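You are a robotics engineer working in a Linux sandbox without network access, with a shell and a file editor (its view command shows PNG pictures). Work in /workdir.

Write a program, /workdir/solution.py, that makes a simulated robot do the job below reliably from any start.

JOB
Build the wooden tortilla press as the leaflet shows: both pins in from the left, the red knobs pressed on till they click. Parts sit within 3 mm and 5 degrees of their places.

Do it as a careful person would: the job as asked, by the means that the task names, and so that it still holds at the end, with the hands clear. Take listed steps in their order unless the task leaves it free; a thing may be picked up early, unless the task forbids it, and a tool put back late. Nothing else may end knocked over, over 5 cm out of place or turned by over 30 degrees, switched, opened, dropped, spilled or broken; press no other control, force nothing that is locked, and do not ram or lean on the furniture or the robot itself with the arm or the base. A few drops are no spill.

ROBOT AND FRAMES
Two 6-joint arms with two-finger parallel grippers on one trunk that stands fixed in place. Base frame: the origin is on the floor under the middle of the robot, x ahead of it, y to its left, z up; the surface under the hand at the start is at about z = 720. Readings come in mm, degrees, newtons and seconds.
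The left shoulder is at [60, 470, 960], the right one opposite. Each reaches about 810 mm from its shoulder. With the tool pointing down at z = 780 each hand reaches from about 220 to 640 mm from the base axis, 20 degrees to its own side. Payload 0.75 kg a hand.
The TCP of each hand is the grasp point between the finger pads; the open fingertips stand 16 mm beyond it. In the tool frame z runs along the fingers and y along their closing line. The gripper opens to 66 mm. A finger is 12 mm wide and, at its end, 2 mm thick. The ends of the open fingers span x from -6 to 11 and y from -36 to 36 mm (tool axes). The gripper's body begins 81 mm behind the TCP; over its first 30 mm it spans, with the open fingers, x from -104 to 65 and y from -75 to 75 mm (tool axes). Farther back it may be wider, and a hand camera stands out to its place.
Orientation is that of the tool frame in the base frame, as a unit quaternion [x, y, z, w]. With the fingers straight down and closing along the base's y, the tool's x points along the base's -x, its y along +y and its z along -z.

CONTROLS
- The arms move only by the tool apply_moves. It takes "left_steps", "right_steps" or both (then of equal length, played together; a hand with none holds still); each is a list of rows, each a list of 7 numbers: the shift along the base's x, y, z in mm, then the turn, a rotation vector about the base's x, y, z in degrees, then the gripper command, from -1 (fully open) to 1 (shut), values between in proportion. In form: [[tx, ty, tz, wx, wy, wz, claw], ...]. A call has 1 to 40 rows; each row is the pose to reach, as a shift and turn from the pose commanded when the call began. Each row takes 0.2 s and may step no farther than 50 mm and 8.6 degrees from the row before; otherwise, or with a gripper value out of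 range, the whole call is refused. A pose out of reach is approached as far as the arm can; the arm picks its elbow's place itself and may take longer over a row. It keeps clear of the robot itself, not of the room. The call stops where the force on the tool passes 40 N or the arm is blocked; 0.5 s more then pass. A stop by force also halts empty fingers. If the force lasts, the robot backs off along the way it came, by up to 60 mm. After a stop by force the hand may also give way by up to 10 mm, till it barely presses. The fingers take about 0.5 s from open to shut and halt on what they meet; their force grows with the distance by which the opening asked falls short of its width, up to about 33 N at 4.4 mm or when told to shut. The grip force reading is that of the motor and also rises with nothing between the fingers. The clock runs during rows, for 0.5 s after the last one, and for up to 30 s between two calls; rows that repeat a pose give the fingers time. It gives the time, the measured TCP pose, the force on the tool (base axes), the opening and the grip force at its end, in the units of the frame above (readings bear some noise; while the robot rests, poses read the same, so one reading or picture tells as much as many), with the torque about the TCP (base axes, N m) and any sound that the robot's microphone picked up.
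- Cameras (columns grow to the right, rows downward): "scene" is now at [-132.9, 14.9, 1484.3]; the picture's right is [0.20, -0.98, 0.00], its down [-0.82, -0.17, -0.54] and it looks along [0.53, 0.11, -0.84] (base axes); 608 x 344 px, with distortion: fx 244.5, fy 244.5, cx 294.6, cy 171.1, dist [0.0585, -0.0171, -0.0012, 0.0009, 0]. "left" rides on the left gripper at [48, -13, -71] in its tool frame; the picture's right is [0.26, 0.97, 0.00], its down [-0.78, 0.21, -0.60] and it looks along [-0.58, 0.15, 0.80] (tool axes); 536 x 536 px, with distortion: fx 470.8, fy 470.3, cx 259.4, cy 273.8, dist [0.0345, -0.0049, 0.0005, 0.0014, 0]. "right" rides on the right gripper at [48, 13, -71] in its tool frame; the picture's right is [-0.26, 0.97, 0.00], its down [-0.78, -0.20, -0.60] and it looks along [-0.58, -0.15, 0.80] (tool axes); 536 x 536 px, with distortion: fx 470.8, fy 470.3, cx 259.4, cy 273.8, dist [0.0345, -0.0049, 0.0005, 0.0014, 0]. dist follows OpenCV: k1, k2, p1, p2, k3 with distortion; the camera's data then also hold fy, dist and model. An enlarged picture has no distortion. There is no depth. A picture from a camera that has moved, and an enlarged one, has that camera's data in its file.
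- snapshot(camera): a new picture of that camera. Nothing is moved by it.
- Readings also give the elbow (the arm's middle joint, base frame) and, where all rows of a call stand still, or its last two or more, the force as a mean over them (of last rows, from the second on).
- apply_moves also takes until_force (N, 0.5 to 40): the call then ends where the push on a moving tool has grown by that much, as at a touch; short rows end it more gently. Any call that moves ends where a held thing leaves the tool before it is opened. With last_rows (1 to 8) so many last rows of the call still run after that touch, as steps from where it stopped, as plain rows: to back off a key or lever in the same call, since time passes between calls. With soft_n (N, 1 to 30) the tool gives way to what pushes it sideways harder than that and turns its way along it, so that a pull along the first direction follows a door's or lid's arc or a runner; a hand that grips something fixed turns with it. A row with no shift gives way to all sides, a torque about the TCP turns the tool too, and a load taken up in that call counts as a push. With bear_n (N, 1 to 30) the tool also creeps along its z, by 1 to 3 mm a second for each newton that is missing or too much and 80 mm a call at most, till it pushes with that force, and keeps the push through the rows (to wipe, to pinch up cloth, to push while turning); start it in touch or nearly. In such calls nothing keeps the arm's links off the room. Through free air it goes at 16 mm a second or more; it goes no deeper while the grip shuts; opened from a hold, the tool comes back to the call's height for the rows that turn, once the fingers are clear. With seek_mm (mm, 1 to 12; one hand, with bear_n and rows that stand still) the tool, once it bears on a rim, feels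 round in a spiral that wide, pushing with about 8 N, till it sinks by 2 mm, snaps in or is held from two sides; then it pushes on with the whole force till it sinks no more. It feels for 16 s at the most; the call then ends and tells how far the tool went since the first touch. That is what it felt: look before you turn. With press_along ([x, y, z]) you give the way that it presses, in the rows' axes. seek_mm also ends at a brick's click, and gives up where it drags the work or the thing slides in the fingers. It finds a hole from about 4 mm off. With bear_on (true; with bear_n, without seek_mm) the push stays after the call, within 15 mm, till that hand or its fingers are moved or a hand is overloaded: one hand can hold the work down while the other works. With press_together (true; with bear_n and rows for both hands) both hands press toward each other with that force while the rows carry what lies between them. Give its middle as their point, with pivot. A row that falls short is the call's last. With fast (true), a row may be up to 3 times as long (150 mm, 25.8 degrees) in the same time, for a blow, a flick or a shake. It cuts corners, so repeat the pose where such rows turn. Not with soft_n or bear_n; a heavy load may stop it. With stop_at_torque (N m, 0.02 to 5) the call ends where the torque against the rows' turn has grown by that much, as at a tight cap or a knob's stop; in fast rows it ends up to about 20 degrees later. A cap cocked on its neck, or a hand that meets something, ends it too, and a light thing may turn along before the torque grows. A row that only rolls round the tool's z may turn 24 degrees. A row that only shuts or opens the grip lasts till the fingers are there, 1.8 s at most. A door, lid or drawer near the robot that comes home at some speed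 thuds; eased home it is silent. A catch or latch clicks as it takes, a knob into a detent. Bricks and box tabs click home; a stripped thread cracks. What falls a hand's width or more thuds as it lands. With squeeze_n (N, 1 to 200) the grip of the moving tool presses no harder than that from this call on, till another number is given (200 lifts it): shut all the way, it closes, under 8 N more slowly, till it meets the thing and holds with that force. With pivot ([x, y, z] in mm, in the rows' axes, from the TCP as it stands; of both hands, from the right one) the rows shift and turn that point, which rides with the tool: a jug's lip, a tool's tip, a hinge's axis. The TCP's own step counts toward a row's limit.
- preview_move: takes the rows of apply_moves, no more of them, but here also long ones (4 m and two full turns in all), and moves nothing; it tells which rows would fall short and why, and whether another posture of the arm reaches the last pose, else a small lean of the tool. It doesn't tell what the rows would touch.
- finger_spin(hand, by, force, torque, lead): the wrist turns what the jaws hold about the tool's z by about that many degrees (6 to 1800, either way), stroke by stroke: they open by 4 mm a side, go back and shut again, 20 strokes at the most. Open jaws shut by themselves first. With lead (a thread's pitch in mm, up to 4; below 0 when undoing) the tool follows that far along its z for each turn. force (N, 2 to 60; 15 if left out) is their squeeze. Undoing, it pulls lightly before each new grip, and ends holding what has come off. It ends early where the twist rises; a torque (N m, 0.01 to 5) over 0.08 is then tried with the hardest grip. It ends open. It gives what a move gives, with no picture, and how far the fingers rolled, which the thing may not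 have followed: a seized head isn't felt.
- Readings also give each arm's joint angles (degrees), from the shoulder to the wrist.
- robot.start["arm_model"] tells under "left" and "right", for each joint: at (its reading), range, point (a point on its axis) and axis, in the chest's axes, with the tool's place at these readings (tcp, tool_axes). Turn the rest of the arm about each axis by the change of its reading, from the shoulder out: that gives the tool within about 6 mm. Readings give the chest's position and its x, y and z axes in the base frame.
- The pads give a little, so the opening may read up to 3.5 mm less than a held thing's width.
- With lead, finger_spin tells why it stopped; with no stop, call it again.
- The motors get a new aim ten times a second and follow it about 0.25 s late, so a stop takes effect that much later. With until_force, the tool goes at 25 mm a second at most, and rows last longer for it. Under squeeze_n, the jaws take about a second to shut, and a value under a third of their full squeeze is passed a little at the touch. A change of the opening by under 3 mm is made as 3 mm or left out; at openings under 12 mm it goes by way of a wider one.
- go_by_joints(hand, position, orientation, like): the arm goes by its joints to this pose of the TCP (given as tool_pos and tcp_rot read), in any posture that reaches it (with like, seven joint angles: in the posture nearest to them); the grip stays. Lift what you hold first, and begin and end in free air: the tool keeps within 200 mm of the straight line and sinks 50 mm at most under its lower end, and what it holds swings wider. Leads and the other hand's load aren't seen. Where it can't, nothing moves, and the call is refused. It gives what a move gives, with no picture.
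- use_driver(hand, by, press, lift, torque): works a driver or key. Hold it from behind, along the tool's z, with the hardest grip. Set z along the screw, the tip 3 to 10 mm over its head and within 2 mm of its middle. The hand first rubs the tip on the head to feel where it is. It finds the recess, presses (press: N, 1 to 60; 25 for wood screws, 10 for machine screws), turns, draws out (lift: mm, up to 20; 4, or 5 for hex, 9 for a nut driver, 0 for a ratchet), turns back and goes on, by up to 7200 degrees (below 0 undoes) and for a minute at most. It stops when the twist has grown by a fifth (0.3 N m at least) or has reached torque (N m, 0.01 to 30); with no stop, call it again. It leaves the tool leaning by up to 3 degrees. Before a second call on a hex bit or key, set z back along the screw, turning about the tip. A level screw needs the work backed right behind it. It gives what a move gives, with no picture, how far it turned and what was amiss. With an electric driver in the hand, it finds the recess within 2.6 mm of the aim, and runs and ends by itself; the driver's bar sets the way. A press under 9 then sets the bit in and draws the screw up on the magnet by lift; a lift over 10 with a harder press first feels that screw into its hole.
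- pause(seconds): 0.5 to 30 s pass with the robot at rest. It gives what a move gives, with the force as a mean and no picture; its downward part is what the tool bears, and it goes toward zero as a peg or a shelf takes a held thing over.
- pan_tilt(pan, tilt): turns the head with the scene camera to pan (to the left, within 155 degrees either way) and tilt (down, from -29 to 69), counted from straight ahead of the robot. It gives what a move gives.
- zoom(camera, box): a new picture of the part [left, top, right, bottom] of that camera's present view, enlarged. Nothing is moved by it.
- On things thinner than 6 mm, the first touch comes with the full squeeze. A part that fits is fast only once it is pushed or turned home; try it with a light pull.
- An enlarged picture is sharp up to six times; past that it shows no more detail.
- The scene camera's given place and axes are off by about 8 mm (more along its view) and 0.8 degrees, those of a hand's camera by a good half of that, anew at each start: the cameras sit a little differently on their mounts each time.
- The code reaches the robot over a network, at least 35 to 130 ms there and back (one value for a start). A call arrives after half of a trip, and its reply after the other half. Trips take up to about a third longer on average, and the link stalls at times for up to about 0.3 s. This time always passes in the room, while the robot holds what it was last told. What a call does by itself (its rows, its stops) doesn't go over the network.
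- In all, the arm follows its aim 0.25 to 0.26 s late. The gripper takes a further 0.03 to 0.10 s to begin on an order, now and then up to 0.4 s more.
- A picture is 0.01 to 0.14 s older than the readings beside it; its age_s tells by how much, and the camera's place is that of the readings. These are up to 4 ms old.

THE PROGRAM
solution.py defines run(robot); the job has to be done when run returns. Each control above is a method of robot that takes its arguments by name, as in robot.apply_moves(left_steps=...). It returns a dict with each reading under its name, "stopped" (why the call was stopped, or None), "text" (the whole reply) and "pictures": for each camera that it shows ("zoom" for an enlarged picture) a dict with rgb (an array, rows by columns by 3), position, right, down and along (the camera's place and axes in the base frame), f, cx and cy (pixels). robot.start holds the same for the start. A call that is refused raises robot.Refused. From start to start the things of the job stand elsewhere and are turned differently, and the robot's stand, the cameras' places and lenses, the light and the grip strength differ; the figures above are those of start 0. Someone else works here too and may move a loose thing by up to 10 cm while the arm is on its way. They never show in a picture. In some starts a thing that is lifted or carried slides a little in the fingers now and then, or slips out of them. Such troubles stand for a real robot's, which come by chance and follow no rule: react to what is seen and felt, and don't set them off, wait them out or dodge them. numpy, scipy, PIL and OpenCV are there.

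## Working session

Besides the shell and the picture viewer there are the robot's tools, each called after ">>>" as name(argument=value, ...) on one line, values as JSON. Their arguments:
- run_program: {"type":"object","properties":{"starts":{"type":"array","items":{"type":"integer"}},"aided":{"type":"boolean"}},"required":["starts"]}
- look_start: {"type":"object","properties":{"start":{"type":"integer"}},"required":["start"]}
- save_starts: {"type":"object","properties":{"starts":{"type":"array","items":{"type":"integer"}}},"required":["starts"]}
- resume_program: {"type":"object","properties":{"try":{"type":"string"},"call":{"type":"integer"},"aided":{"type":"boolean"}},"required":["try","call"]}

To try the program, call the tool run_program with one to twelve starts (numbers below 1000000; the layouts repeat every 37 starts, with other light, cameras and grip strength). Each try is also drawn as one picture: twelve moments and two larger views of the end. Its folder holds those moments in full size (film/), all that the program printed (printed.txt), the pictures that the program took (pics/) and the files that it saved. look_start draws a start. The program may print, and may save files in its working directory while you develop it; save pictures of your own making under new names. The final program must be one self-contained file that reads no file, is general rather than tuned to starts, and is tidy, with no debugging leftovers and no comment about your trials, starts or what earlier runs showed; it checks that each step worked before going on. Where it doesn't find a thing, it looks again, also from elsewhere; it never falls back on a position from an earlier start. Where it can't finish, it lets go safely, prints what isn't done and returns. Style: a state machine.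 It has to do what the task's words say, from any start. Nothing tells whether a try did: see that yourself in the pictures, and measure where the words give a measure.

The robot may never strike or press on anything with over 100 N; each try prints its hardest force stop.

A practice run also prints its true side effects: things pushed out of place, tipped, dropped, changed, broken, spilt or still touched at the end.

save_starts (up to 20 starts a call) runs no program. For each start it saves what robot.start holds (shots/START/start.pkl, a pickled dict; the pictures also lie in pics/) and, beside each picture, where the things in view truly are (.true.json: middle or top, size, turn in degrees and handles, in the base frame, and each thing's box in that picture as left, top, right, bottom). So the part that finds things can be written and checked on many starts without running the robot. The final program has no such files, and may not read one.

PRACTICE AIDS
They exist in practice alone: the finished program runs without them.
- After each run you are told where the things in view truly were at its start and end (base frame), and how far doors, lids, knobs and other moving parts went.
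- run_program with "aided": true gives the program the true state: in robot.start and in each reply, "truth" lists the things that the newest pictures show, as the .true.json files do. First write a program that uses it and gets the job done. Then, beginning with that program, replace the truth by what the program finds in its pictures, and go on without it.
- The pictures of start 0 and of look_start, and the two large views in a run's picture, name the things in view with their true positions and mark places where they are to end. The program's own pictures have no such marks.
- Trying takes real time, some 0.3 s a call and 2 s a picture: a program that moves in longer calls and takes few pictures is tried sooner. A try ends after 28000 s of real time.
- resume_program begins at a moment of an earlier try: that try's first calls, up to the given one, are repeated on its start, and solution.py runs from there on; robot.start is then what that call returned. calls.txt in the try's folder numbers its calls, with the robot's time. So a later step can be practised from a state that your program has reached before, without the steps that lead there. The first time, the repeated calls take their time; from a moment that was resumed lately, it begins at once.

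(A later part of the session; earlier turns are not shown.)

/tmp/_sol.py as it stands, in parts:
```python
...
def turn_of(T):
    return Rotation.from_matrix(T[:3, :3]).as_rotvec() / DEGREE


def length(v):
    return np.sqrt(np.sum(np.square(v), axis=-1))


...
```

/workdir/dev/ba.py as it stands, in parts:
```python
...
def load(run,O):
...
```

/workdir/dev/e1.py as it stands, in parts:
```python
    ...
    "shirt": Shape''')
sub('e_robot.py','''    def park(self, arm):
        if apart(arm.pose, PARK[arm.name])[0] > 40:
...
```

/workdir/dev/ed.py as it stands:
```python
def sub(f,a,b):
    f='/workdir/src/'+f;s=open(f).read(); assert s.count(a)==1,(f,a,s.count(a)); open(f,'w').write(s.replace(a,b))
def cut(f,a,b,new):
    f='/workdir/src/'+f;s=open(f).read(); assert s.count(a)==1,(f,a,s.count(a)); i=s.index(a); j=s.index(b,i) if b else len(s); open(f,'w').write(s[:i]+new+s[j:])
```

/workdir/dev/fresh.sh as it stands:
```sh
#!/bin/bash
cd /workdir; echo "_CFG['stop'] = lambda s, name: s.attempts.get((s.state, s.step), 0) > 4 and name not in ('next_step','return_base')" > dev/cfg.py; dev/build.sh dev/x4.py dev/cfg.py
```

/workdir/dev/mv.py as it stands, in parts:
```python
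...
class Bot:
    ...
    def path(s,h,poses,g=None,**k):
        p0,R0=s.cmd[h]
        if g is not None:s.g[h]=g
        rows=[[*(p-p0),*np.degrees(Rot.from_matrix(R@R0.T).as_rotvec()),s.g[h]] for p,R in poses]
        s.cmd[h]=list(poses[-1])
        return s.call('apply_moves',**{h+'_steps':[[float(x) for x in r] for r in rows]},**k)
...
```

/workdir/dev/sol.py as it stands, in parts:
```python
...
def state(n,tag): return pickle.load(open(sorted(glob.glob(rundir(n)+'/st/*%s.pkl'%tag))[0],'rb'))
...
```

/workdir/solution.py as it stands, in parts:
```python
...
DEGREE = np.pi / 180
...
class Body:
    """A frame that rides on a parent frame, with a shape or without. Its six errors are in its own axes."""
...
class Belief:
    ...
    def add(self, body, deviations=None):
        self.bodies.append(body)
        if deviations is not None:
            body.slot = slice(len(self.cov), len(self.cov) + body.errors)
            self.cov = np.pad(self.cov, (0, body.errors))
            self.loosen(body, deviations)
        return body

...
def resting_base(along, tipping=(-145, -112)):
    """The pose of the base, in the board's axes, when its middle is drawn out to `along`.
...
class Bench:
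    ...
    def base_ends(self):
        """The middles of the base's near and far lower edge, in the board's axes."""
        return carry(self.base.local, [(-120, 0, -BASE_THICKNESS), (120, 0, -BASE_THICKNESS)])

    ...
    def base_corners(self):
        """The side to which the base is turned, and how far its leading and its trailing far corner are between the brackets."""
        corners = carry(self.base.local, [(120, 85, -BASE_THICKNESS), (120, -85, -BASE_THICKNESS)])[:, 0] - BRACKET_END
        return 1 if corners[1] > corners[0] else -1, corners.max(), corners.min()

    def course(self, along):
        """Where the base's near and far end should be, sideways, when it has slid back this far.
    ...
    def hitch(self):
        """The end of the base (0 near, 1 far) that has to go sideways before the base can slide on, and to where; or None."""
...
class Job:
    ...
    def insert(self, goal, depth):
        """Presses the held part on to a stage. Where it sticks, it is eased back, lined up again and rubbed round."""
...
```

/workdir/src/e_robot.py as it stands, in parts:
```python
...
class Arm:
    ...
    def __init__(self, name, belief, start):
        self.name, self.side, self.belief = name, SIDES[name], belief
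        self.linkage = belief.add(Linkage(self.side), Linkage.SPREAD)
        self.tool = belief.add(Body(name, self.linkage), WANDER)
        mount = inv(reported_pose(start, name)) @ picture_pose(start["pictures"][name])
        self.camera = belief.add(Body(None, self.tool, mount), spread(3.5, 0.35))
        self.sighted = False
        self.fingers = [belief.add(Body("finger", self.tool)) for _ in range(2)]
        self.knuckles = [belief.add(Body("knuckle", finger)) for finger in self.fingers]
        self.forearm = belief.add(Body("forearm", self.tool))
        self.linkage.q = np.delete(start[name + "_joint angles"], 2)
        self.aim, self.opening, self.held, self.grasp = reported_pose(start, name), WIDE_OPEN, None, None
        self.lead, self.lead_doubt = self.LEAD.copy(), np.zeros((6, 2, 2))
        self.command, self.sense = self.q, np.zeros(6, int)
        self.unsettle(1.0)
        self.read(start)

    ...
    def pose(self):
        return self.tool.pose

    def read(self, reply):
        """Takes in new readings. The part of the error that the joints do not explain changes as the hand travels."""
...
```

```bash
cd /workdir; python3 - <<'EOF'
import sys; sys.path.insert(0,'dev')
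from ed import *
sub('e_robot.py','''        self.knuckles = [belief.add(Body("knuckle", finger)) for finger in self.fingers]
''','''        for finger in self.fingers:
            belief.add(Body("knuckle", finger))
''')
EOF
cat > dev/t_course.py <<'EOF'
import sol,sys; sys.modules['sol']=sol
from sol import *
job=state('30_0','return_base'); b=job.bench
for along,near,far in [(-200,0,0),(-100,5,-3),(-60,-18,4),(-45,-15,3),(-36,-18,4),(-33,-18,3),(-30,-18,1),(-28,-18,0),(-25,-18,-1),(-22,-18,-2),(-17,-15,-1),(-10,-5,0),(-4,-1,0),(-30,0,0),(-30,0,3),(-30,0,-3),(-27,0,0)]:
    T=pose((along,(near+far)/2,0),(far-near)/240/DEGREE*Z)@pose(-along*X)@resting_base(along)
    b.base.local=T
    print(along,near,far,'ends',b.base_ends[:,1],'corners',np.array(b.base_corners()),'course',b.course(along+5),'hitch',b.hitch())
EOF
cd dev; python3 t_course.py; cd ..; grep -n BRACKET_END src/*.py; dev/fresh.sh; python3 -c "import ast;ast.parse(open('solution.py').read())"; tail -2 solution.py
```

```text
-200 0 0 ends [0. 0.] corners [  -1.   -171.49 -171.49] course [18. -4.] hitch None
-100 5 -3 ends [ 4.99 -2.99] corners [ -1.   -68.43 -74.09] course [18. -4.] hitch None
-60 -18 4 ends [-17.97   3.97] corners [  1.   -23.84 -39.4 ] course [-18.   4.] hitch None
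-45 -15 3 ends [-14.98   2.98] corners [  1.   -10.07 -22.81] course [-18.   4.] hitch None
-36 -18 4 ends [-17.98   3.98] corners [  1.     0.19 -15.38] course [-18.     0.89] hitch None
-33 -18 3 ends [-17.98   2.98] corners [  1.     2.88 -11.98] course [-18.    -0.44] hitch None
-30 -18 1 ends [-17.98   0.98] corners [ 1.    5.26 -8.18] course [-18.    -1.78] hitch None
-28 -18 0 ends [-17.99  -0.01] corners [ 1.    6.95 -5.79] course [-18.    -2.67] hitch None
-25 -18 -1 ends [-17.99  -1.01] corners [ 1.    9.63 -2.4 ] course [-18.  -4.] hitch None
-22 -18 -2 ends [-17.99  -2.01] corners [ 1.   12.32  0.99] course [-18.  -4.] hitch None
-17 -15 -1 ends [-14.99  -1.01] corners [ 1.   16.68  6.76] course [0. 0.] hitch (0, 0.0)
-10 -5 0 ends [-5. -0.] corners [ 1.   20.67 17.13] course [0. 0.] hitch (0, 0.0)
-4 -1 0 ends [-1. -0.] corners [ 1.   25.28 24.58] course [0. 0.] hitch None
-30 0 0 ends [0. 0.] corners [-1.   -1.09 -1.09] course [18.    1.78] hitch None
-30 0 3 ends [0. 3.] corners [ 1.   -0.03 -2.16] course [-18.    -1.78] hitch (1, np.float64(0.0))
-30 0 -3 ends [-0. -3.] corners [-1.   -0.03 -2.16] course [18.    1.78] hitch (1, np.float64(-0.0))
-27 0 0 ends [0. 0.] corners [-1.    1.92  1.92] course [18.    3.11] hitch None
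src/b_shapes.py:134:BRACKET_END = 91.0
src/b_shapes.py:150:        for x, y in ((121, 56), (BRACKET_END, 86)):
src/f_bench.py:90:        corners = carry(self.base.local, [(120, 85, -BASE_THICKNESS), (120, -85, -BASE_THICKNESS)])[:, 0] - BRACKET_END
2618 solution.py
        import traceback; _say(traceback.format_exc()); raise
_CFG['stop'] = lambda s, name: s.attempts.get((s.state, s.step), 0) > 4 and name not in ('next_step','return_base')
```

>>> run_program(starts=[37,39,42,11,49,41,8,9,13,14,17,19], aided=true)

```text
start 37: the program ran to its end; ended at 1652 s after 960 calls; force stops 0; side effects: none; picture: runs/032_start37/film.png
truly, at the start (base frame, mm): hinge block middle [714.0, 270.0, 758.0], turned 37.0 degrees; hinge block middle [619.0, 305.0, 758.0], turned -90.0 degrees; lever post middle [503.0, 222.0, 776.0], turned -96.0 degrees; lever post middle [485.0, 305.0, 776.0], turned -90.0 degrees; press lid middle [585.0, -320.0, 753.0], turned -90.0 degrees; pressure bar middle [646.0, 423.0, 736.0], turned -21.0 degrees; press lever middle [586.0, -185.0, 741.0], turned -90.0 degrees; steel pin middle [625.0, 194.0, 745.0], turned -2.0 degrees; steel pin middle [545.0, 194.0, 745.0], turned -2.0 degrees; red knob middle [625.0, -126.0, 743.0], turned -94.0 degrees; red knob middle [545.0, -126.0, 743.0], turned -93.0 degrees; press base middle [585.0, 10.0, 743.0], turned -90.0 degrees; tortilla press board middle [585.0, 10.0, 733.0], turned -90.0 degrees
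truly, at the end (base frame, mm): hinge block middle [687.0, 41.0, 772.0], turned 90.0 degrees; hinge block middle [687.0, -21.0, 772.0], turned -90.0 degrees; lever post middle [487.0, -17.0, 790.0], turned -91.0 degrees; lever post middle [487.0, 37.0, 790.0], turned -90.0 degrees; press lid middle [601.0, 10.0, 781.0], turned -90.0 degrees; pressure bar middle [576.0, 10.0, 802.0], turned -90.0 degrees; press lever middle [589.0, 9.0, 821.0], turned -91.0 degrees; steel pin middle [487.0, 13.0, 820.0], turned -180.0 degrees; steel pin middle [686.0, 13.0, 784.0], turned 0.0 degrees; red knob middle [487.0, -43.0, 820.0], turned -180.0 degrees; red knob middle [686.0, -43.0, 784.0], turned 0.0 degrees; yellow t-shirt middle [585.0, -532.0, 758.0], its own corners (two of the hem, then the upper outer ends) [[587.0, -605.0, 721.0], [577.0, -544.0, 721.0], [671.0, -477.0, 721.0], [505.0, -586.0, 721.0]], the middle of its top edge [587.0, -452.0, 732.0], 18% lying open
Not done: left lever post

start 39: the program ran to its end; ended at 2033 s after 1264 calls; force stops 0; side effects: none; picture: runs/032_start39/film.png
truly, at the start (base frame, mm): hinge block middle [649.0, 407.0, 749.0], turned -74.0 degrees; hinge block middle [569.0, 255.0, 758.0], turned -90.0 degrees; lever post middle [501.0, 255.0, 776.0], turned -90.0 degrees; lever post middle [435.0, 255.0, 776.0], turned -90.0 degrees; press lid middle [536.0, -370.0, 753.0], turned -90.0 degrees; pressure bar middle [459.0, 342.0, 736.0], turned 127.0 degrees; press lever middle [536.0, -235.0, 741.0], turned -90.0 degrees; steel pin middle [575.0, 144.0, 745.0], turned -2.0 degrees; steel pin middle [495.0, 144.0, 745.0], turned -2.0 degrees; red knob middle [575.0, -175.0, 743.0],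 turned -94.0 degrees; red knob middle [495.0, -175.0, 743.0], turned -93.0 degrees; press base middle [535.0, -40.0, 743.0], turned -90.0 degrees; tortilla press board middle [535.0, -40.0, 733.0], turned -90.0 degrees
truly, at the end (base frame, mm): hinge block middle [616.0, -65.0, 773.0], turned -99.0 degrees; hinge block middle [625.0, -3.0, 773.0], turned -99.0 degrees; lever post middle [428.0, 23.0, 799.0], turned -99.0 degrees; lever post middle [420.0, -31.0, 799.0], turned -99.0 degrees; press lid middle [536.0, -23.0, 785.0], turned -98.0 degrees; pressure bar middle [511.0, -20.0, 807.0], turned 82.0 degrees; press lever middle [524.0, -22.0, 826.0], turned -100.0 degrees; steel pin middle [426.0, -1.0, 829.0], turned 171.0 degrees; steel pin middle [621.0, -31.0, 785.0], turned -8.0 degrees; red knob middle [416.0, -56.0, 829.0], turned 177.0 degrees; red knob middle [613.0, -86.0, 785.0], turned 171.0 degrees; yellow t-shirt middle [535.0, -582.0, 758.0], its own corners (two of the hem, then the upper outer ends) [[537.0, -655.0, 721.0], [527.0, -594.0, 721.0], [621.0, -527.0, 721.0], [455.0, -636.0, 721.0]], the middle of its top edge [537.0, -502.0, 732.0], 18% lying open
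Not done: right lever post, left lever post, lever, base back in its brackets

start 42: the program ran to its end; ended at 1559 s after 900 calls; force stops 0; side effects: none; picture: runs/032_start42/film.png
truly, at the start (base frame, mm): hinge block middle [724.0, 368.0, 731.0], turned 38.0 degrees; hinge block middle [569.0, 255.0, 758.0], turned -90.0 degrees; lever post middle [501.0, 255.0, 776.0], turned -90.0 degrees; lever post middle [435.0, 255.0, 776.0], turned -90.0 degrees; press lid middle [536.0, -370.0, 753.0], turned -90.0 degrees; pressure bar middle [506.0, 410.0, 732.0], turned -82.0 degrees; press lever middle [536.0, -235.0, 741.0], turned -90.0 degrees; steel pin middle [575.0, 144.0, 745.0], turned -1.0 degrees; steel pin middle [495.0, 144.0, 745.0], turned -1.0 degrees; red knob middle [575.0, -175.0, 743.0], turned -90.0 degrees; red knob middle [495.0, -175.0, 743.0], turned -90.0 degrees; press base middle [535.0, -40.0, 743.0], turned -90.0 degrees; tortilla press board middle [535.0, -40.0, 733.0], turned -90.0 degrees
truly, at the end (base frame, mm): hinge block middle [637.0, -8.0, 772.0], turned -90.0 degrees; hinge block middle [638.0, -71.0, 772.0], turned -90.0 degrees; lever post middle [437.0, -12.0, 790.0], turned -90.0 degrees; lever post middle [438.0, -67.0, 790.0], turned -90.0 degrees; press lid middle [552.0, -41.0, 781.0], turned -90.0 degrees; pressure bar middle [526.0, -41.0, 802.0], turned 90.0 degrees; press lever middle [538.0, -44.0, 821.0], turned -92.0 degrees; steel pin middle [437.0, -37.0, 820.0], turned -180.0 degrees; steel pin middle [637.0, -37.0, 784.0], turned 0.0 degrees; red knob middle [437.0, -92.0, 820.0], turned 1.0 degrees; red knob middle [637.0, -92.0, 784.0], turned 179.0 degrees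; yellow t-shirt middle [535.0, -582.0, 758.0], its own corners (two of the hem, then the upper outer ends) [[537.0, -655.0, 721.0], [527.0, -594.0, 721.0], [621.0, -527.0, 721.0], [455.0, -636.0, 721.0]], the middle of its top edge [537.0, -502.0, 732.0], 18% lying open
The tortilla press is built.

start 11: the program ran to its end; ended at 1745 s after 1055 calls; force stops 0; side effects: none; picture: runs/032_start11/film.png
truly, at the start (base frame, mm): hinge block middle [718.0, 349.0, 758.0], turned -137.0 degrees; hinge block middle [619.0, 305.0, 758.0], turned -90.0 degrees; lever post middle [490.0, 223.0, 776.0], turned 5.0 degrees; lever post middle [485.0, 305.0, 776.0], turned -90.0 degrees; press lid middle [585.0, -320.0, 753.0], turned -90.0 degrees; pressure bar middle [540.0, 455.0, 734.0], turned 43.0 degrees; press lever middle [586.0, -185.0, 741.0], turned -90.0 degrees; steel pin middle [625.0, 194.0, 745.0], turned -1.0 degrees; steel pin middle [545.0, 194.0, 745.0], turned -1.0 degrees; red knob middle [625.0, -126.0, 743.0], turned -91.0 degrees; red knob middle [545.0, -126.0, 743.0], turned -90.0 degrees; press base middle [585.0, 10.0, 743.0], turned -90.0 degrees; tortilla press board middle [585.0, 10.0, 733.0], turned -90.0 degrees
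truly, at the end (base frame, mm): hinge block middle [687.0, 41.0, 772.0], turned -90.0 degrees; hinge block middle [687.0, -21.0, 772.0], turned -90.0 degrees; lever post middle [488.0, -16.0, 790.0], turned -90.0 degrees; lever post middle [488.0, 38.0, 790.0], turned -90.0 degrees; press lid middle [602.0, 10.0, 781.0], turned -90.0 degrees; pressure bar middle [577.0, 10.0, 802.0], turned 90.0 degrees; press lever middle [589.0, 10.0, 821.0], turned -90.0 degrees; steel pin middle [488.0, 13.0, 820.0], turned -180.0 degrees; steel pin middle [687.0, 12.0, 784.0], turned 180.0 degrees; red knob middle [488.0, -42.0, 820.0], turned -180.0 degrees; red knob middle [687.0, -43.0, 784.0], turned 180.0 degrees; yellow t-shirt middle [585.0, -532.0, 758.0], its own corners (two of the hem, then the upper outer ends) [[587.0, -605.0, 721.0], [577.0, -544.0, 721.0], [671.0, -477.0, 721.0], [505.0, -586.0, 721.0]], the middle of its top edge [587.0, -452.0, 732.0], 18% lying open
mate (left hinge block): the block does not go in
The tortilla press is built.

start 49: the program ran to its end; ended at 1185 s after 733 calls; force stops 0; side effects: none; picture: runs/032_start49/film.png
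truly, at the start (base frame, mm): hinge block middle [589.0, 453.0, 731.0], turned -103.0 degrees; hinge block middle [569.0, 255.0, 758.0], turned -90.0 degrees; lever post middle [501.0, 255.0, 776.0], turned -90.0 degrees; lever post middle [435.0, 255.0, 776.0], turned -90.0 degrees; press lid middle [536.0, -370.0, 753.0], turned -90.0 degrees; pressure bar middle [462.0, 342.0, 736.0], turned 63.0 degrees; press lever middle [536.0, -235.0, 741.0], turned -90.0 degrees; steel pin middle [575.0, 144.0, 745.0], turned -2.0 degrees; steel pin middle [495.0, 144.0, 745.0], turned -2.0 degrees; red knob middle [575.0, -175.0, 743.0], turned -91.0 degrees; red knob middle [495.0, -175.0, 743.0], turned -90.0 degrees; press base middle [535.0, -40.0, 743.0], turned -90.0 degrees; tortilla press board middle [535.0, -40.0, 733.0], turned -90.0 degrees
truly, at the end (base frame, mm): hinge block middle [476.0, -12.0, 789.0], turned 90.0 degrees; hinge block middle [477.0, -75.0, 789.0], turned -90.0 degrees; lever post middle [275.0, -73.0, 783.0], turned -89.0 degrees; lever post middle [275.0, -18.0, 783.0], turned -89.0 degrees; press lid middle [393.0, -44.0, 788.0], turned -90.0 degrees; pressure bar middle [365.0, -45.0, 806.0], turned -90.0 degrees; press lever middle [370.0, -47.0, 826.0], turned -90.0 degrees; steel pin middle [271.0, -43.0, 813.0], turned -179.0 degrees; steel pin middle [476.0, -41.0, 801.0], turned 0.0 degrees; red knob middle [271.0, -99.0, 813.0], turned -179.0 degrees; red knob middle [476.0, -96.0, 801.0], turned 0.0 degrees; press base middle [380.0, -44.0, 748.0], turned -89.0 degrees; tortilla press board middle [535.0, -41.0, 733.0], turned -90.0 degrees; yellow t-shirt middle [535.0, -582.0, 758.0], its own corners (two of the hem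, then the upper outer ends) [[537.0, -655.0, 721.0], [527.0, -594.0, 721.0], [621.0, -527.0, 721.0], [455.0, -636.0, 721.0]], the middle of its top edge [537.0, -502.0, 732.0], 18% lying open
mate (lever pin): the pin does not go in

start 41: the program ran to its end; ended at 1036 s after 679 calls; force stops 0; side effects: none; picture: runs/032_start41/film.png
truly, at the start (base frame, mm): hinge block middle [599.0, 404.0, 758.0], turned 162.0 degrees; hinge block middle [487.0, 223.0, 758.0], turned 122.0 degrees; lever post middle [551.0, 305.0, 776.0], turned -90.0 degrees; lever post middle [485.0, 305.0, 776.0], turned -90.0 degrees; press lid middle [586.0, -320.0, 753.0], turned -90.0 degrees; pressure bar middle [679.0, 388.0, 736.0], turned 142.0 degrees; press lever middle [586.0, -185.0, 741.0], turned -90.0 degrees; steel pin middle [625.0, 194.0, 745.0], turned -2.0 degrees; steel pin middle [545.0, 194.0, 745.0], turned -2.0 degrees; red knob middle [625.0, -125.0, 743.0], turned -94.0 degrees; red knob middle [545.0, -125.0, 743.0], turned -93.0 degrees
truly, at the end (base frame, mm): hinge block middle [481.0, -22.0, 783.0], turned 90.0 degrees; hinge block middle [481.0, 41.0, 783.0], turned -90.0 degrees; lever post middle [279.0, 36.0, 783.0], turned -90.0 degrees; lever post middle [280.0, -19.0, 783.0], turned -90.0 degrees; press lid middle [397.0, 9.0, 784.0], turned -90.0 degrees; pressure bar middle [370.0, 9.0, 803.0], turned 90.0 degrees; press lever middle [376.0, 7.0, 822.0], turned -91.0 degrees; steel pin middle [276.0, 12.0, 813.0], turned -179.0 degrees; steel pin middle [480.0, 12.0, 795.0], turned -180.0 degrees; red knob middle [277.0, -44.0, 813.0], turned -179.0 degrees; red knob middle [480.0, -43.0, 795.0],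 turned 0.0 degrees; press base middle [384.0, 10.0, 745.0], turned -90.0 degrees; tortilla press board middle [584.0, 10.0, 733.0], turned -90.0 degrees; yellow t-shirt middle [585.0, -532.0, 758.0], its own corners (two of the hem, then the upper outer ends) [[587.0, -605.0, 721.0], [577.0, -544.0, 721.0], [671.0, -477.0, 721.0], [505.0, -586.0, 721.0]], the middle of its top edge [587.0, -452.0, 732.0], 18% lying open

start 8: the program ran to its end; ended at 1740 s after 1016 calls; force stops 0; side effects: none; picture: runs/032_start8/film.png
truly, at the start (base frame, mm): hinge block middle [731.0, 300.0, 749.0], turned 24.0 degrees; hinge block middle [619.0, 305.0, 758.0], turned -90.0 degrees; lever post middle [551.0, 305.0, 776.0], turned -90.0 degrees; lever post middle [485.0, 223.0, 776.0], turned 137.0 degrees; press lid middle [585.0, -320.0, 753.0], turned -90.0 degrees; pressure bar middle [698.0, 377.0, 736.0], turned 57.0 degrees; press lever middle [586.0, -185.0, 741.0], turned -90.0 degrees; steel pin middle [625.0, 194.0, 745.0], turned 1.0 degrees; steel pin middle [545.0, 194.0, 745.0], turned 1.0 degrees; red knob middle [625.0, -126.0, 743.0], turned -91.0 degrees; red knob middle [545.0, -126.0, 743.0], turned -90.0 degrees; press base middle [585.0, 10.0, 743.0], turned -90.0 degrees; tortilla press board middle [585.0, 10.0, 733.0], turned -90.0 degrees
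truly, at the end (base frame, mm): hinge block middle [687.0, 41.0, 772.0], turned -90.0 degrees; hinge block middle [687.0, -22.0, 772.0], turned -90.0 degrees; lever post middle [487.0, 37.0, 790.0], turned -90.0 degrees; lever post middle [488.0, -18.0, 790.0], turned 90.0 degrees; press lid middle [602.0, 9.0, 781.0], turned -89.0 degrees; pressure bar middle [577.0, 8.0, 802.0], turned 91.0 degrees; press lever middle [589.0, 6.0, 821.0], turned -92.0 degrees; steel pin middle [488.0, 13.0, 820.0], turned 179.0 degrees; steel pin middle [686.0, 13.0, 784.0], turned 0.0 degrees; red knob middle [487.0, -43.0, 820.0], turned 179.0 degrees; red knob middle [687.0, -43.0, 784.0], turned 0.0 degrees; yellow t-shirt middle [585.0, -532.0, 758.0], its own corners (two of the hem, then the upper outer ends) [[587.0, -605.0, 721.0], [577.0, -544.0, 721.0], [671.0, -477.0, 721.0], [505.0, -586.0, 721.0]], the middle of its top edge [587.0, -452.0, 732.0], 18% lying open
Not done: right lever post

start 9: the program ran to its end; ended at 1561 s after 946 calls; force stops 0; side effects: none; picture: runs/032_start9/film.png
truly, at the start (base frame, mm): hinge block middle [599.0, 434.0, 758.0], turned -93.0 degrees; hinge block middle [584.0, 223.0, 758.0], turned -7.0 degrees; lever post middle [551.0, 305.0, 776.0], turned -90.0 degrees; lever post middle [485.0, 305.0, 776.0], turned -90.0 degrees; press lid middle [586.0, -320.0, 753.0], turned -90.0 degrees; pressure bar middle [667.0, 415.0, 736.0], turned 163.0 degrees; press lever middle [586.0, -185.0, 741.0], turned -90.0 degrees; steel pin middle [625.0, 194.0, 745.0], turned -2.0 degrees; steel pin middle [545.0, 194.0, 745.0], turned -2.0 degrees; red knob middle [625.0, -125.0, 743.0], turned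 -94.0 degrees; red knob middle [545.0, -125.0, 743.0], turned -93.0 degrees; press base middle [585.0, 10.0, 743.0], turned -90.0 degrees; tortilla press board middle [585.0, 10.0, 733.0], turned -90.0 degrees
truly, at the end (base frame, mm): hinge block middle [686.0, -22.0, 772.0], turned -90.0 degrees; hinge block middle [686.0, 41.0, 772.0], turned -90.0 degrees; lever post middle [486.0, 38.0, 790.0], turned -90.0 degrees; lever post middle [486.0, -17.0, 790.0], turned -90.0 degrees; press lid middle [600.0, 10.0, 781.0], turned -90.0 degrees; pressure bar middle [575.0, 11.0, 802.0], turned 90.0 degrees; press lever middle [585.0, 11.0, 821.0], turned -90.0 degrees; steel pin middle [485.0, 14.0, 820.0], turned 180.0 degrees; steel pin middle [685.0, 12.0, 784.0], turned 0.0 degrees; red knob middle [485.0, -42.0, 820.0], turned 180.0 degrees; red knob middle [685.0, -43.0, 784.0], turned 0.0 degrees; yellow t-shirt middle [585.0, -532.0, 758.0], its own corners (two of the hem, then the upper outer ends) [[587.0, -605.0, 721.0], [577.0, -544.0, 721.0], [671.0, -477.0, 721.0], [505.0, -586.0, 721.0]], the middle of its top edge [587.0, -452.0, 732.0], 18% lying open
Not done: right lever post, left lever post, pressure bar, lever

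start 13: the program ran to its end; ended at 1554 s after 922 calls; force stops 0; side effects: none; picture: runs/032_start13/film.png
truly, at the start (base frame, mm): hinge block middle [698.0, 364.0, 758.0], turned 85.0 degrees; hinge block middle [619.0, 305.0, 758.0], turned -90.0 degrees; lever post middle [551.0, 305.0, 776.0], turned -90.0 degrees; lever post middle [486.0, 237.0, 776.0], turned -15.0 degrees; press lid middle [585.0, -320.0, 753.0], turned -90.0 degrees; pressure bar middle [575.0, 418.0, 736.0], turned -144.0 degrees; press lever middle [586.0, -185.0, 741.0], turned -90.0 degrees; steel pin middle [625.0, 194.0, 745.0], turned -2.0 degrees; steel pin middle [545.0, 194.0, 745.0], turned -2.0 degrees; red knob middle [625.0, -126.0, 743.0], turned -94.0 degrees; red knob middle [545.0, -126.0, 743.0], turned -93.0 degrees; yellow t-shirt middle [585.0, -532.0, 758.0], its own corners (two of the hem, then the upper outer ends) [[587.0, -605.0, 721.0], [577.0, -544.0, 721.0], [671.0, -477.0, 721.0], [505.0, -586.0, 721.0]], the middle of its top edge [587.0, -452.0, 732.0], 18% lying open
truly, at the end (base frame, mm): hinge block middle [687.0, -21.0, 772.0], turned 90.0 degrees; hinge block middle [687.0, 42.0, 772.0], turned -90.0 degrees; lever post middle [487.0, 38.0, 790.0], turned -90.0 degrees; lever post middle [487.0, -17.0, 790.0], turned -90.0 degrees; press lid middle [601.0, 10.0, 781.0], turned -90.0 degrees; pressure bar middle [576.0, 11.0, 802.0], turned -90.0 degrees; press lever middle [588.0, 10.0, 821.0], turned -90.0 degrees; steel pin middle [486.0, 14.0, 820.0], turned -180.0 degrees; steel pin middle [686.0, 13.0, 784.0], turned 0.0 degrees; red knob middle [487.0, -41.0, 820.0], turned -180.0 degrees; red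 knob middle [686.0, -43.0, 784.0], turned 0.0 degrees; yellow t-shirt middle [585.0, -532.0, 758.0], its own corners (two of the hem, then the upper outer ends) [[587.0, -605.0, 721.0], [577.0, -544.0, 721.0], [671.0, -477.0, 721.0], [505.0, -586.0, 721.0]], the middle of its top edge [587.0, -452.0, 732.0], 18% lying open
Not done: left lever post

start 14: the program ran to its end; ended at 1792 s after 1115 calls; force stops 0; side effects: none; picture: runs/032_start14/film.png
truly, at the start (base frame, mm): hinge block middle [704.0, 239.0, 758.0], turned 135.0 degrees; hinge block middle [619.0, 305.0, 758.0], turned -90.0 degrees; lever post middle [551.0, 305.0, 776.0], turned -90.0 degrees; lever post middle [505.0, 230.0, 776.0], turned 8.0 degrees; press lid middle [586.0, -320.0, 753.0], turned -90.0 degrees; pressure bar middle [656.0, 358.0, 736.0], turned 87.0 degrees; press lever middle [586.0, -185.0, 741.0], turned -90.0 degrees; steel pin middle [625.0, 194.0, 745.0], turned -2.0 degrees; steel pin middle [545.0, 194.0, 745.0], turned -2.0 degrees; red knob middle [625.0, -125.0, 743.0], turned -94.0 degrees; red knob middle [545.0, -125.0, 743.0], turned -93.0 degrees; press base middle [585.0, 10.0, 743.0], turned -90.0 degrees; tortilla press board middle [585.0, 10.0, 733.0], turned -90.0 degrees
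truly, at the end (base frame, mm): hinge block middle [687.0, 43.0, 772.0], turned 90.0 degrees; hinge block middle [687.0, -20.0, 772.0], turned -90.0 degrees; lever post middle [487.0, 39.0, 790.0], turned -90.0 degrees; lever post middle [487.0, -16.0, 790.0], turned -90.0 degrees; press lid middle [601.0, 11.0, 781.0], turned -90.0 degrees; pressure bar middle [577.0, 11.0, 802.0], turned 90.0 degrees; press lever middle [588.0, 8.0, 821.0], turned -92.0 degrees; steel pin middle [487.0, 14.0, 820.0], turned -180.0 degrees; steel pin middle [686.0, 14.0, 784.0], turned -180.0 degrees; red knob middle [487.0, -41.0, 820.0], turned 180.0 degrees; red knob middle [687.0, -41.0, 784.0], turned 0.0 degrees; yellow t-shirt middle [585.0, -532.0, 758.0], its own corners (two of the hem, then the upper outer ends) [[587.0, -605.0, 721.0], [577.0, -544.0, 721.0], [671.0, -477.0, 721.0], [505.0, -586.0, 721.0]], the middle of its top edge [587.0, -452.0, 732.0], 18% lying open
The tortilla press is built.

start 17: the program ran to its end; ended at 1565 s after 938 calls; force stops 0; side effects: none; picture: runs/032_start17/film.png
truly, at the start (base frame, mm): hinge block middle [677.0, 370.0, 758.0], turned 67.0 degrees; hinge block middle [619.0, 305.0, 758.0], turned -90.0 degrees; lever post middle [500.0, 236.0, 776.0], turned 75.0 degrees; lever post middle [485.0, 305.0, 776.0], turned -90.0 degrees; press lid middle [585.0, -320.0, 753.0], turned -90.0 degrees; pressure bar middle [508.0, 428.0, 736.0], turned 106.0 degrees; press lever middle [586.0, -185.0, 741.0], turned -90.0 degrees; steel pin middle [625.0, 194.0, 745.0], turned -2.0 degrees; steel pin middle [545.0, 194.0, 745.0], turned -2.0 degrees; red knob middle [625.0, -126.0, 743.0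], turned -94.0 degrees; red knob middle [545.0, -126.0, 743.0], turned -93.0 degrees; press base middle [585.0, 10.0, 743.0], turned -90.0 degrees; tortilla press board middle [585.0, 10.0, 733.0], turned -90.0 degrees
truly, at the end (base frame, mm): hinge block middle [687.0, 42.0, 772.0], turned 90.0 degrees; hinge block middle [687.0, -21.0, 772.0], turned -90.0 degrees; lever post middle [488.0, 38.0, 790.0], turned 90.0 degrees; lever post middle [488.0, -17.0, 790.0], turned -90.0 degrees; press lid middle [603.0, 11.0, 781.0], turned -90.0 degrees; pressure bar middle [578.0, 12.0, 802.0], turned 90.0 degrees; press lever middle [589.0, 11.0, 821.0], turned -90.0 degrees; steel pin middle [488.0, 13.0, 820.0], turned -180.0 degrees; steel pin middle [687.0, 13.0, 784.0], turned 0.0 degrees; red knob middle [488.0, -43.0, 820.0], turned -180.0 degrees; red knob middle [686.0, -42.0, 784.0], turned 0.0 degrees; yellow t-shirt middle [585.0, -532.0, 758.0], its own corners (two of the hem, then the upper outer ends) [[587.0, -605.0, 721.0], [577.0, -544.0, 721.0], [671.0, -477.0, 721.0], [505.0, -586.0, 721.0]], the middle of its top edge [587.0, -452.0, 732.0], 18% lying open
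The tortilla press is built.

start 19: the program ran to its end; ended at 2010 s after 1288 calls; force stops 0; side effects: none; picture: runs/032_start19/film.png
truly, at the start (base frame, mm): hinge block middle [629.0, 400.0, 758.0], turned 68.0 degrees; hinge block middle [569.0, 305.0, 758.0], turned -90.0 degrees; lever post middle [443.0, 224.0, 776.0], turned -47.0 degrees; lever post middle [435.0, 305.0, 776.0], turned -90.0 degrees; press lid middle [535.0, -320.0, 753.0], turned -90.0 degrees; pressure bar middle [505.0, 428.0, 736.0], turned 162.0 degrees; press lever middle [536.0, -185.0, 741.0], turned -90.0 degrees; steel pin middle [575.0, 194.0, 745.0], turned -2.0 degrees; steel pin middle [495.0, 194.0, 745.0], turned -2.0 degrees; red knob middle [575.0, -126.0, 743.0], turned -94.0 degrees; red knob middle [495.0, -126.0, 743.0], turned -93.0 degrees; press base middle [535.0, 10.0, 743.0], turned -90.0 degrees; tortilla press board middle [535.0, 10.0, 733.0], turned -90.0 degrees
truly, at the end (base frame, mm): hinge block middle [618.0, 34.0, 773.0], turned 101.0 degrees; hinge block middle [630.0, -27.0, 773.0], turned -79.0 degrees; lever post middle [434.0, -61.0, 798.0], turned -79.0 degrees; lever post middle [423.0, -7.0, 798.0], turned -80.0 degrees; press lid middle [540.0, -13.0, 785.0], turned -79.0 degrees; pressure bar middle [515.0, -17.0, 807.0], turned 101.0 degrees; press lever middle [528.0, -15.0, 826.0], turned -79.0 degrees; steel pin middle [429.0, -31.0, 829.0], turned -170.0 degrees; steel pin middle [623.0, 6.0, 785.0], turned 11.0 degrees; red knob middle [439.0, -86.0, 829.0], turned -170.0 degrees; red knob middle [634.0, -48.0, 785.0], turned -168.0 degrees; yellow t-shirt middle [535.0, -532.0, 758.0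], its own corners (two of the hem, then the upper outer ends) [[537.0, -605.0, 721.0], [527.0, -544.0, 721.0], [621.0, -477.0, 721.0], [455.0, -586.0, 721.0]], the middle of its top edge [537.0, -452.0, 732.0], 18% lying open
Not done: right hinge block, left lever post, lid, pressure bar, base back in its brackets
```

```bash
cd /workdir; sed -n 95,241p src/b_shapes.py; ls shots | head -30; ls start0/pics
```

```text
        offset[inner] = unit(self.outward[inner])
        return self.points + offset * self.radii[:, None], ~self.outward.any(axis=1) | (np.maximum(facing1, facing2) > 0.1)

    def hides(self, eye, points, margin=0.0):
        """Which points are hidden from the viewpoint by the solids, grown by a margin."""
        hidden, rays = np.zeros(len(points), bool), eye - points
        for normals, bounds, centre, size, radius in self.solids:
            share = np.clip(np.sum((centre - points) * rays, axis=1) / np.sum(rays * rays, axis=1), 0, 1)
            near = np.flatnonzero(length(points + share[:, None] * rays - centre) < size + margin)
            if len(near):
                rate = rays[near] @ normals.T
                rate[np.abs(rate) < 1e-9] = 1e-9
                cross = (bounds + margin - 0.1 - 0.45 * radius - points[near] @ normals.T) / rate
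                hidden[near] |= np.where(rate > 0, cross, 1).min(axis=1).clip(max=1) > np.where(rate < 0, cross, 0).max(axis=1).clip(min=0)
        return hidden

    def cast(self, origins, rays):
        """How far along each ray the first solid begins."""
        origins, rays = np.broadcast_arrays(origins, rays)
        depth = np.full(len(rays), np.inf)
        for normals, bounds, centre, size, _ in self.solids:
            near = np.flatnonzero(length(np.cross(rays, centre - origins)) < size)
            rate = rays[near] @ normals.T
            rate[np.abs(rate) < 1e-9] = 1e-9
            cross = (bounds - origins[near] @ normals.T) / rate
            enter, leave = np.where(rate < 0, cross, -np.inf).max(axis=1), np.where(rate > 0, cross, np.inf).min(axis=1)
            hit = (enter < leave) & (enter > 0)
            depth[near[hit]] = np.minimum(depth[near[hit]], enter[hit])
        return depth

    def gap(self, points):
        """About how far the nearest of the points is from the solids; below zero if it is inside."""
        if not len(points):
            return np.inf
        return min((points @ normals.T - bounds).max(axis=1).min() for normals, bounds, *_ in self.solids)


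# The board's origin lies on its top under the middle of the base, and the base's in the middle of its own top.
TABLE_Z, BOARD_THICKNESS, BASE_THICKNESS, BRACKET_HEIGHT, TENON = 720.0, 9.0, 28.0, 8.0, 14.0
BRACKET_END = 91.0
FAR_MORTISE, NEAR_MORTISE = np.array([100.0, 31.5, 0.0]), np.array([-100.0, 27.5, 0.0])
BLOCK_HOLE, POST_HOLE, LID_HOLE, LEVER_HOLE = 28.2 * Z, 64.5 * Z, np.array([84.2, 0, 28.2]), -101.0 * X
PIN_LENGTH, PIN_HEAD, KNOB_LENGTH = 98.0, 14.0, 19.0
FINGERTIP, WIDE_OPEN = np.array([2.8, 0.0, 16.0]), 66.0
STOCK = {"lid": [(0.7, -330.3, 0)], "lever": [(1, -195, 12)], "knob": [(40, -125.5, 14), (-40, -125.5, 14)],
         "post": [(-100, 295, 14), (-34, 295, 14)], "block": [(34, 295, 14), (100, 295, 14)], "bar": [],
         "pin": [(40, 226, 16), (-40, 226, 16)]}


def board_shape():
    shape = Shape(5.0).box((-135, -430, -BOARD_THICKNESS), (135, 430, 0), without=[-Z])
    shape.box((-125, 273, 0), (125, 317, 12), without=[-Z])
    shape.bulk((-420, -700, -60), (330, 700, -BOARD_THICKNESS))
    shape.step = 3.0
    for sx, sy in itertools.product((-1, 1), (-1, 1)):
        for x, y in ((121, 56), (BRACKET_END, 86)):
            low, high = np.sort([[sx * x, sy * y, 0], [sx * 131, sy * 96, BRACKET_HEIGHT]], axis=0)
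            shape.box(low, high, without=[-Z])
    for x, y, z in STOCK["pin"]:
        for dx, dy in itertools.product((-8.5, 8.5), (-16, -76)):
            shape.bulk((x + dx - 3, y + dy - 3, 0), (x + dx + 3, y + dy + 3, z))
    for x, y, z in STOCK["knob"]:
        for low, high, top in ((-12, -8.2, 6.8), (-8.2, 8.2, 3), (8.2, 12, 6.8)):
            shape.bulk((x + low, y - 21, 0), (x + high, y + 1.5, top))
    return shape


def base_shape():
    shape = Shape(3.0).box((-120, -85, -BASE_THICKNESS), (120, 85, 0), without=[-Z])
    shape.rectangle((-120.2, 0, -13.6), 60 * Y, 2.9 * Z, -X)
    shape.ring(0.3 * Z, Z, 62, ridge=True).ring(0.3 * Z, Z, 36, ridge=True)
    shape.step = 1.5
    for side in (-1, 1):
        shape.rectangle(FAR_MORTISE * (1, side, 1), 11.5 * X, 6.5 * Y, Z)
        shape.rectangle(NEAR_MORTISE * (1, side, 1), 7.5 * X, 10.5 * Y, Z)
    return shape


def upright_shape(half, height, hole, tenon):
    """A hinge block or lever post, with the origin in the middle of its shoulder."""
    shape = Shape().box((-16, -half, 0), (16, half, height), 1.2)
    shape.box((-tenon[0], -tenon[1], 1.5 - TENON), (*tenon, 0), without=[Z, -Z])
    shape.rectangle(-TENON * Z, (tenon[0] - 1.5) * X, (tenon[1] - 1.5) * Y, -Z)
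    return shape.ring(hole + half * Y, Y, 5.7).ring(hole - half * Y, -Y, 5.7)


def lid_shape():
    shape = Shape(3.0).box((-97.5, -85, 0), (66.6, 85, 17.6), 1.7).box((-89.4, -20, 17.6), (97.7, 20, 37.8), 1.7)
    for x in (-60, 10):
        shape.cylinder((x, 0, 37.8), (x, 0, 47), 3.75, (True, False))
    return shape.ring(LID_HOLE + 20 * Y, Y, 5.5).ring(LID_HOLE - 20 * Y, -Y, 5.5)


def lever_shape():
    shape = Shape(3.0).box((-115, -12, -12), (49.3, 12, 12), 1.9).box((49.3, -12, -12), (115, 12, 12), 5.0, without=[-X])
    return shape.ring(LEVER_HOLE + 12 * Y, Y, 6).ring(LEVER_HOLE - 12 * Y, -Y, 6)


def bar_shape():
    shape = Shape().box((-52, -16, -7), (52, 16, 7), 1.2)
    for x, side in itertools.product((-35, 35), (-1, 1)):
        shape.ring((x, 0, 7 * side), side * Z, 4.55)
    return shape


def pin_shape():
    """The origin is under the head, and the tip points along -y."""
    shape = Shape(1.5).cylinder(0 * Y, PIN_HEAD * Y, 11).cylinder(-86 * Y, 0 * Y, 5, (False, False))
    return shape.cylinder(-95 * Y, -88 * Y, 3, (False, False)).bulk((-1.5, -PIN_LENGTH, -1.5), (1.5, -95, 1.5))


def knob_shape():
    """The origin is in the mouth of the hole, which faces +y."""
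    shape = Shape(1.5).cylinder(-16 * Y, 0 * Y, 11).ring(-KNOB_LENGTH * Y, -Y, 8, rim=True).ring(0 * Y, Y, 4.1)
    return shape.bulk((-5.5, -KNOB_LENGTH, -5.5), (5.5, -16, 5.5))


def finger_section(back):
    """The corners of the finger on the tool's +y side, this far back from its tip, with the jaws shut."""
    low, high, inner, outer = -2.1 - 0.348 * back, 7.7 + 0.215 * back, 0.09 * back, 2.2 + 0.4 * back
    return [(x, y, FINGERTIP[2] - back) for x, y in ((low, inner), (high, inner), (high, outer), (low, outer))]


def knuckle_shape():
    shape = Shape(8.0).wedge(finger_section(50), [(-34, 6, -62), (30, 6, -62), (30, 33, -62), (-34, 33, -62)])
    return shape.box((-34, 6, -81), (30, 33, -62))


def palm_shape(side):
    """The gripper's rail, its motor and wrist, the hand camera and the block opposite it."""
    shape = Shape(12.0).box((-30, -75, -111), (30, 75, -81)).box((-35, -30, -225), (35, 30, -111))
    shape.box((47, -13 * side - 12, -105), (72, -13 * side + 12, -73)).box((-104, -25, -160), (-35, 25, -105))
    return shape


SHAPES = {name: shape.finish() for name, shape in {
    "board": board_shape(), "base": base_shape(), "block": upright_shape(11, 44.2, BLOCK_HOLE, (11, 6)),
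    "post": upright_shape(15, 80.2, POST_HOLE, (7, 10)), "lid": lid_shape(), "lever": lever_shape(), "bar": bar_shape(),
    "pin": pin_shape(), "knob": knob_shape(),
    "finger": Shape().wedge(finger_section(0), finger_section(50)), "knuckle": knuckle_shape(),
    "left": palm_shape(1), "right": palm_shape(-1), "forearm": Shape(15.0).box((-FOREARM, -35, -35), (0, 35, 35)),
    "platform": Shape(15.0).box((-60, -620, 775), (180, 620, 838), without=[-X, -Z]),
    "screen": Shape().bulk((-400, -200, -100), (400, 8, 400)),
    "shirt": Shape(15.0).box((-110, -650, -9), (110, -450, 70)),
    "leaflet": Shape(12.0).wedge([(265, -190, 260), (275, -190, 260), (275, 190, 260), (265, 190, 260)],
                                 [(170, -190, -9), (370, -190, -9), (370, 190, -9), (170, 190, -9)])}.items()}

0
1
10
11
12
13
14
15
16
17
18
19
2
3
4
5
6
7
8
9
000_left.json
000_left.png
000_right.json
000_right.png
000_scene.json
000_scene.png
```

View /workdir/runs/032_start8/film.png

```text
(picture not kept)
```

```bash
cd /workdir; cat > dev/t_fin.py <<'EOF'
import sol,sys; sys.modules['sol']=sol
from sol import *
np.set_printoptions(precision=1)
for d in sorted(glob.glob('/workdir/runs/%s_*'%sys.argv[1])):
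    print(d.split('/')[-1])
    sts=sorted(glob.glob(d+'/st/state*')); looks=sorted(glob.glob(d+'/st/look*'))
    seen=set()
    for f in sts:
        name=os.path.basename(f)[10:-4]; n=int(os.path.basename(f)[5:9])
        if name not in ('next_step','return_base','report'): continue
        job=pickle.load(open(f,'rb'))
        key=(len(job.placed),name=='report')
        if key in seen or len(job.placed) not in (7,9,11): continue
        seen.add(key)
        lk=[l for l in looks if int(l[-12:-8])<=n][-1]
        truth=pickle.load(open(lk,'rb'))[5]; th=truth['things'] if isinstance(truth,dict) else truth
        get=lambda nm,near:min((np.array(t['centre']) for t in th if t['name']==nm),key=lambda c:length(c-near),default=np.full(3,np.nan))
        out=''
        P={s.name:p for s,p in job.placed.items()}
        for a,b,pin,knob,nm in (('left hinge block','right hinge block','hinge pin','hinge knob','hinge block'),('left lever post','right lever post','lever pin','lever knob','lever post')):
            if knob in P:
                mid=(get(nm,P[a].middle)+get(nm,P[b].middle))/2; bm=(P[a].middle+P[b].middle)/2
                out+=' | pin true %.1f bel %.1f knob true %.1f bel %.1f'%((get('steel pin',P[pin].middle)-mid)[1],(P[pin].middle-bm)[1],(get('red knob',P[knob].middle)-mid)[1],(P[knob].middle-bm)[1])
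        if 'lever' in P: out+=' | lever bel %s %.1f'%(P['lever'].local[:3,3],turn_of(P['lever'].local)[2])
        print('  ',n,name,out)
EOF
cd dev; python3 t_fin.py 032
```

```text
032_start11
   446 next_step  | pin true 2.5 bel 1.4 knob true -53.5 bel -53.2
   550 next_step  | pin true 2.5 bel 2.0 knob true -53.5 bel -52.7 | lever bel [ 1.2  0.3 64.7] 0.2
   697 next_step  | pin true 2.5 bel 2.5 knob true -53.5 bel -52.2 | pin true 2.5 bel 0.8 knob true -53.5 bel -53.6 | lever bel [ 1.1 -2.5 64.7] -0.8
   1054 report  | pin true 2.0 bel 2.1 knob true -53.0 bel -52.8 | pin true 2.0 bel 1.0 knob true -53.0 bel -52.7 | lever bel [ 1.1 -0.5 64.7] -0.5
032_start13
   403 next_step  | pin true 2.0 bel 1.5 knob true -53.0 bel -53.2
   508 next_step  | pin true 2.5 bel 1.9 knob true -52.5 bel -52.8 | lever bel [ 0.6  0.2 64.9] -0.6
   656 next_step  | pin true 2.5 bel 3.1 knob true -52.5 bel -51.6 | pin true 1.5 bel 0.1 knob true -54.5 bel -54.4 | lever bel [ 1.9 -2.1 64.8] 1.2
   921 report  | pin true 2.5 bel 2.1 knob true -53.5 bel -52.5 | pin true 3.5 bel 2.6 knob true -51.5 bel -52.0 | lever bel [ 0.4 -0.7 64.7] -0.2
032_start14
   352 next_step  | pin true 1.5 bel 1.1 knob true -53.5 bel -53.6
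   467 next_step  | pin true 2.5 bel 1.6 knob true -52.5 bel -53.2 | lever bel [ 1.1  0.2 64.7] 0.1
   635 next_step  | pin true 2.5 bel 1.6 knob true -52.5 bel -52.8 | pin true 0.0 bel -1.1 knob true -55.0 bel -55.9 | lever bel [ 0.6 -4.1 64.7] 0.4
   1114 report  | pin true 2.5 bel 1.4 knob true -52.5 bel -52.7 | pin true 2.5 bel 1.5 knob true -52.5 bel -52.4 | lever bel [ 0.9 -4.5 64.5] -2.6
032_start17
   392 next_step  | pin true 2.5 bel 1.1 knob true -53.5 bel -53.4
   487 next_step  | pin true 2.5 bel 1.1 knob true -52.5 bel -53.3 | lever bel [ 0.2  1.2 64.6] 0.4
   639 next_step  | pin true 2.5 bel 1.7 knob true -52.5 bel -52.1 | pin true 1.5 bel 0.0 knob true -54.5 bel -54.5 | lever bel [ 1.8 -2.1 64.7] 0.7
   937 report  | pin true 2.5 bel 0.6 knob true -52.5 bel -52.7 | pin true 2.5 bel 1.6 knob true -53.5 bel -52.7 | lever bel [ 0.4 -0.2 64.8] -0.3
032_start19
   371 next_step  | pin true 2.5 bel 1.2 knob true -53.5 bel -53.5
   492 next_step  | pin true 2.5 bel 2.0 knob true -52.5 bel -52.7 | lever bel [ 0.9  0.8 64.8] -0.2
   614 next_step  | pin true 2.5 bel 2.6 knob true -52.5 bel -52.2 | pin true 1.0 bel -0.5 knob true -55.0 bel -55.0 | lever bel [ 1.5 -4.  64.8] 0.0
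   1286 report  | pin true 2.5 bel 3.2 knob true -51.5 bel -51.6 | pin true 3.0 bel 0.0 knob true -52.0 bel -51.2 | lever bel [ 0.4 -0.3 63.8] -0.6
032_start37
   369 next_step  | pin true 2.5 bel 0.7 knob true -53.5 bel -53.6
   517 next_step  | pin true 2.5 bel 0.2 knob true -53.5 bel -54.0 | lever bel [ 0.6  0.2 64.6] 0.5
   682 next_step  | pin true 3.5 bel 1.0 knob true -52.5 bel -52.8 | pin true 1.5 bel -0.0 knob true -54.5 bel -54.5 | lever bel [ 1.7 -2.1 64.7] 0.7
   959 report  | pin true 3.0 bel 0.5 knob true -53.0 bel -52.9 | pin true 3.0 bel 0.7 knob true -53.0 bel -52.7 | lever bel [ 0.7 -1.5 64.6] -0.9
032_start39
   366 next_step  | pin true 2.0 bel 1.6 knob true -53.0 bel -52.9
   456 next_step  | pin true 2.5 bel 2.4 knob true -52.5 bel -52.4 | lever bel [ 1.4 -0.4 64.5] -0.2
   572 next_step  | pin true 3.5 bel 3.5 knob true -52.5 bel -51.4 | pin true 1.0 bel -0.5 knob true -55.0 bel -54.6 | lever bel [ 1.3 -2.2 64.7] 1.3
   1262 report  | pin true 3.0 bel 1.9 knob true -52.0 bel -51.9 | pin true 2.0 bel 1.3 knob true -52.0 bel -51.9 | lever bel [ 0.3 -3.  64.3] -1.4
032_start41
   373 next_step  | pin true 2.5 bel 1.7 knob true -53.5 bel -53.0
   481 next_step  | pin true 3.5 bel 1.9 knob true -52.5 bel -52.7 | lever bel [ 0.4 -1.  64.8] 0.1
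   631 next_step  | pin true 2.5 bel 1.9 knob true -52.5 bel -52.7 | pin true 0.5 bel -0.4 knob true -54.5 bel -54.8 | lever bel [ 0.9 -3.9 64.8] 0.3
032_start42
   384 next_step  | pin true 2.5 bel 1.3 knob true -53.5 bel -53.0
   494 next_step  | pin true 3.0 bel 2.1 knob true -53.0 bel -52.1 | lever bel [ 0.3 -0.1 64.6] -0.3
   626 next_step  | pin true 2.5 bel 1.6 knob true -52.5 bel -52.1 | pin true 0.5 bel -0.7 knob true -54.5 bel -55.0 | lever bel [ 0.7 -2.4 64.8] 1.2
   899 report  | pin true 2.5 bel 1.4 knob true -52.5 bel -52.2 | pin true 2.5 bel 1.4 knob true -52.5 bel -52.0 | lever bel [-0.7 -3.7 64.9] -2.1
032_start49
   393 next_step  | pin true 2.0 bel 0.8 knob true -53.0 bel -53.5
   489 next_step  | pin true 2.5 bel 1.6 knob true -52.5 bel -52.7 | lever bel [ 1.4  0.1 64.1] 0.2
   681 next_step  | pin true 2.5 bel 2.7 knob true -52.5 bel -51.8 | pin true 1.0 bel -0.6 knob true -55.0 bel -54.8 | lever bel [ 1.  -3.1 64.5] 1.1
032_start8
   424 next_step  | pin true 2.5 bel 1.1 knob true -53.5 bel -53.4
   541 next_step  | pin true 2.5 bel 0.9 knob true -53.5 bel -53.7 | lever bel [ 1.   0.8 64.3] 0.7
   701 next_step  | pin true 2.5 bel 1.7 knob true -53.5 bel -52.3 | pin true 1.5 bel 0.1 knob true -54.5 bel -54.4 | lever bel [ 1.3 -2.6 64.4] 1.1
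   1015 report  | pin true 3.5 bel 1.5 knob true -52.5 bel -52.6 | pin true 3.5 bel 2.6 knob true -52.5 bel -51.6 | lever bel [ 1.1 -4.  64.4] -2.0
032_start9
   358 next_step  | pin true 2.0 bel 1.5 knob true -53.0 bel -53.1
   460 next_step  | pin true 2.5 bel 1.9 knob true -53.5 bel -52.8 | lever bel [ 0.3  1.  64.8] 0.8
   594 next_step  | pin true 2.5 bel 2.0 knob true -52.5 bel -52.5 | pin true 1.0 bel -0.1 knob true -55.0 bel -54.6 | lever bel [ 2.2 -3.5 64.9] 0.8
   945 report  | pin true 2.5 bel 1.9 knob true -52.5 bel -52.3 | pin true 3.5 bel 2.2 knob true -52.5 bel -51.9 | lever bel [-0.5  0.8 64.5] 0.7
```

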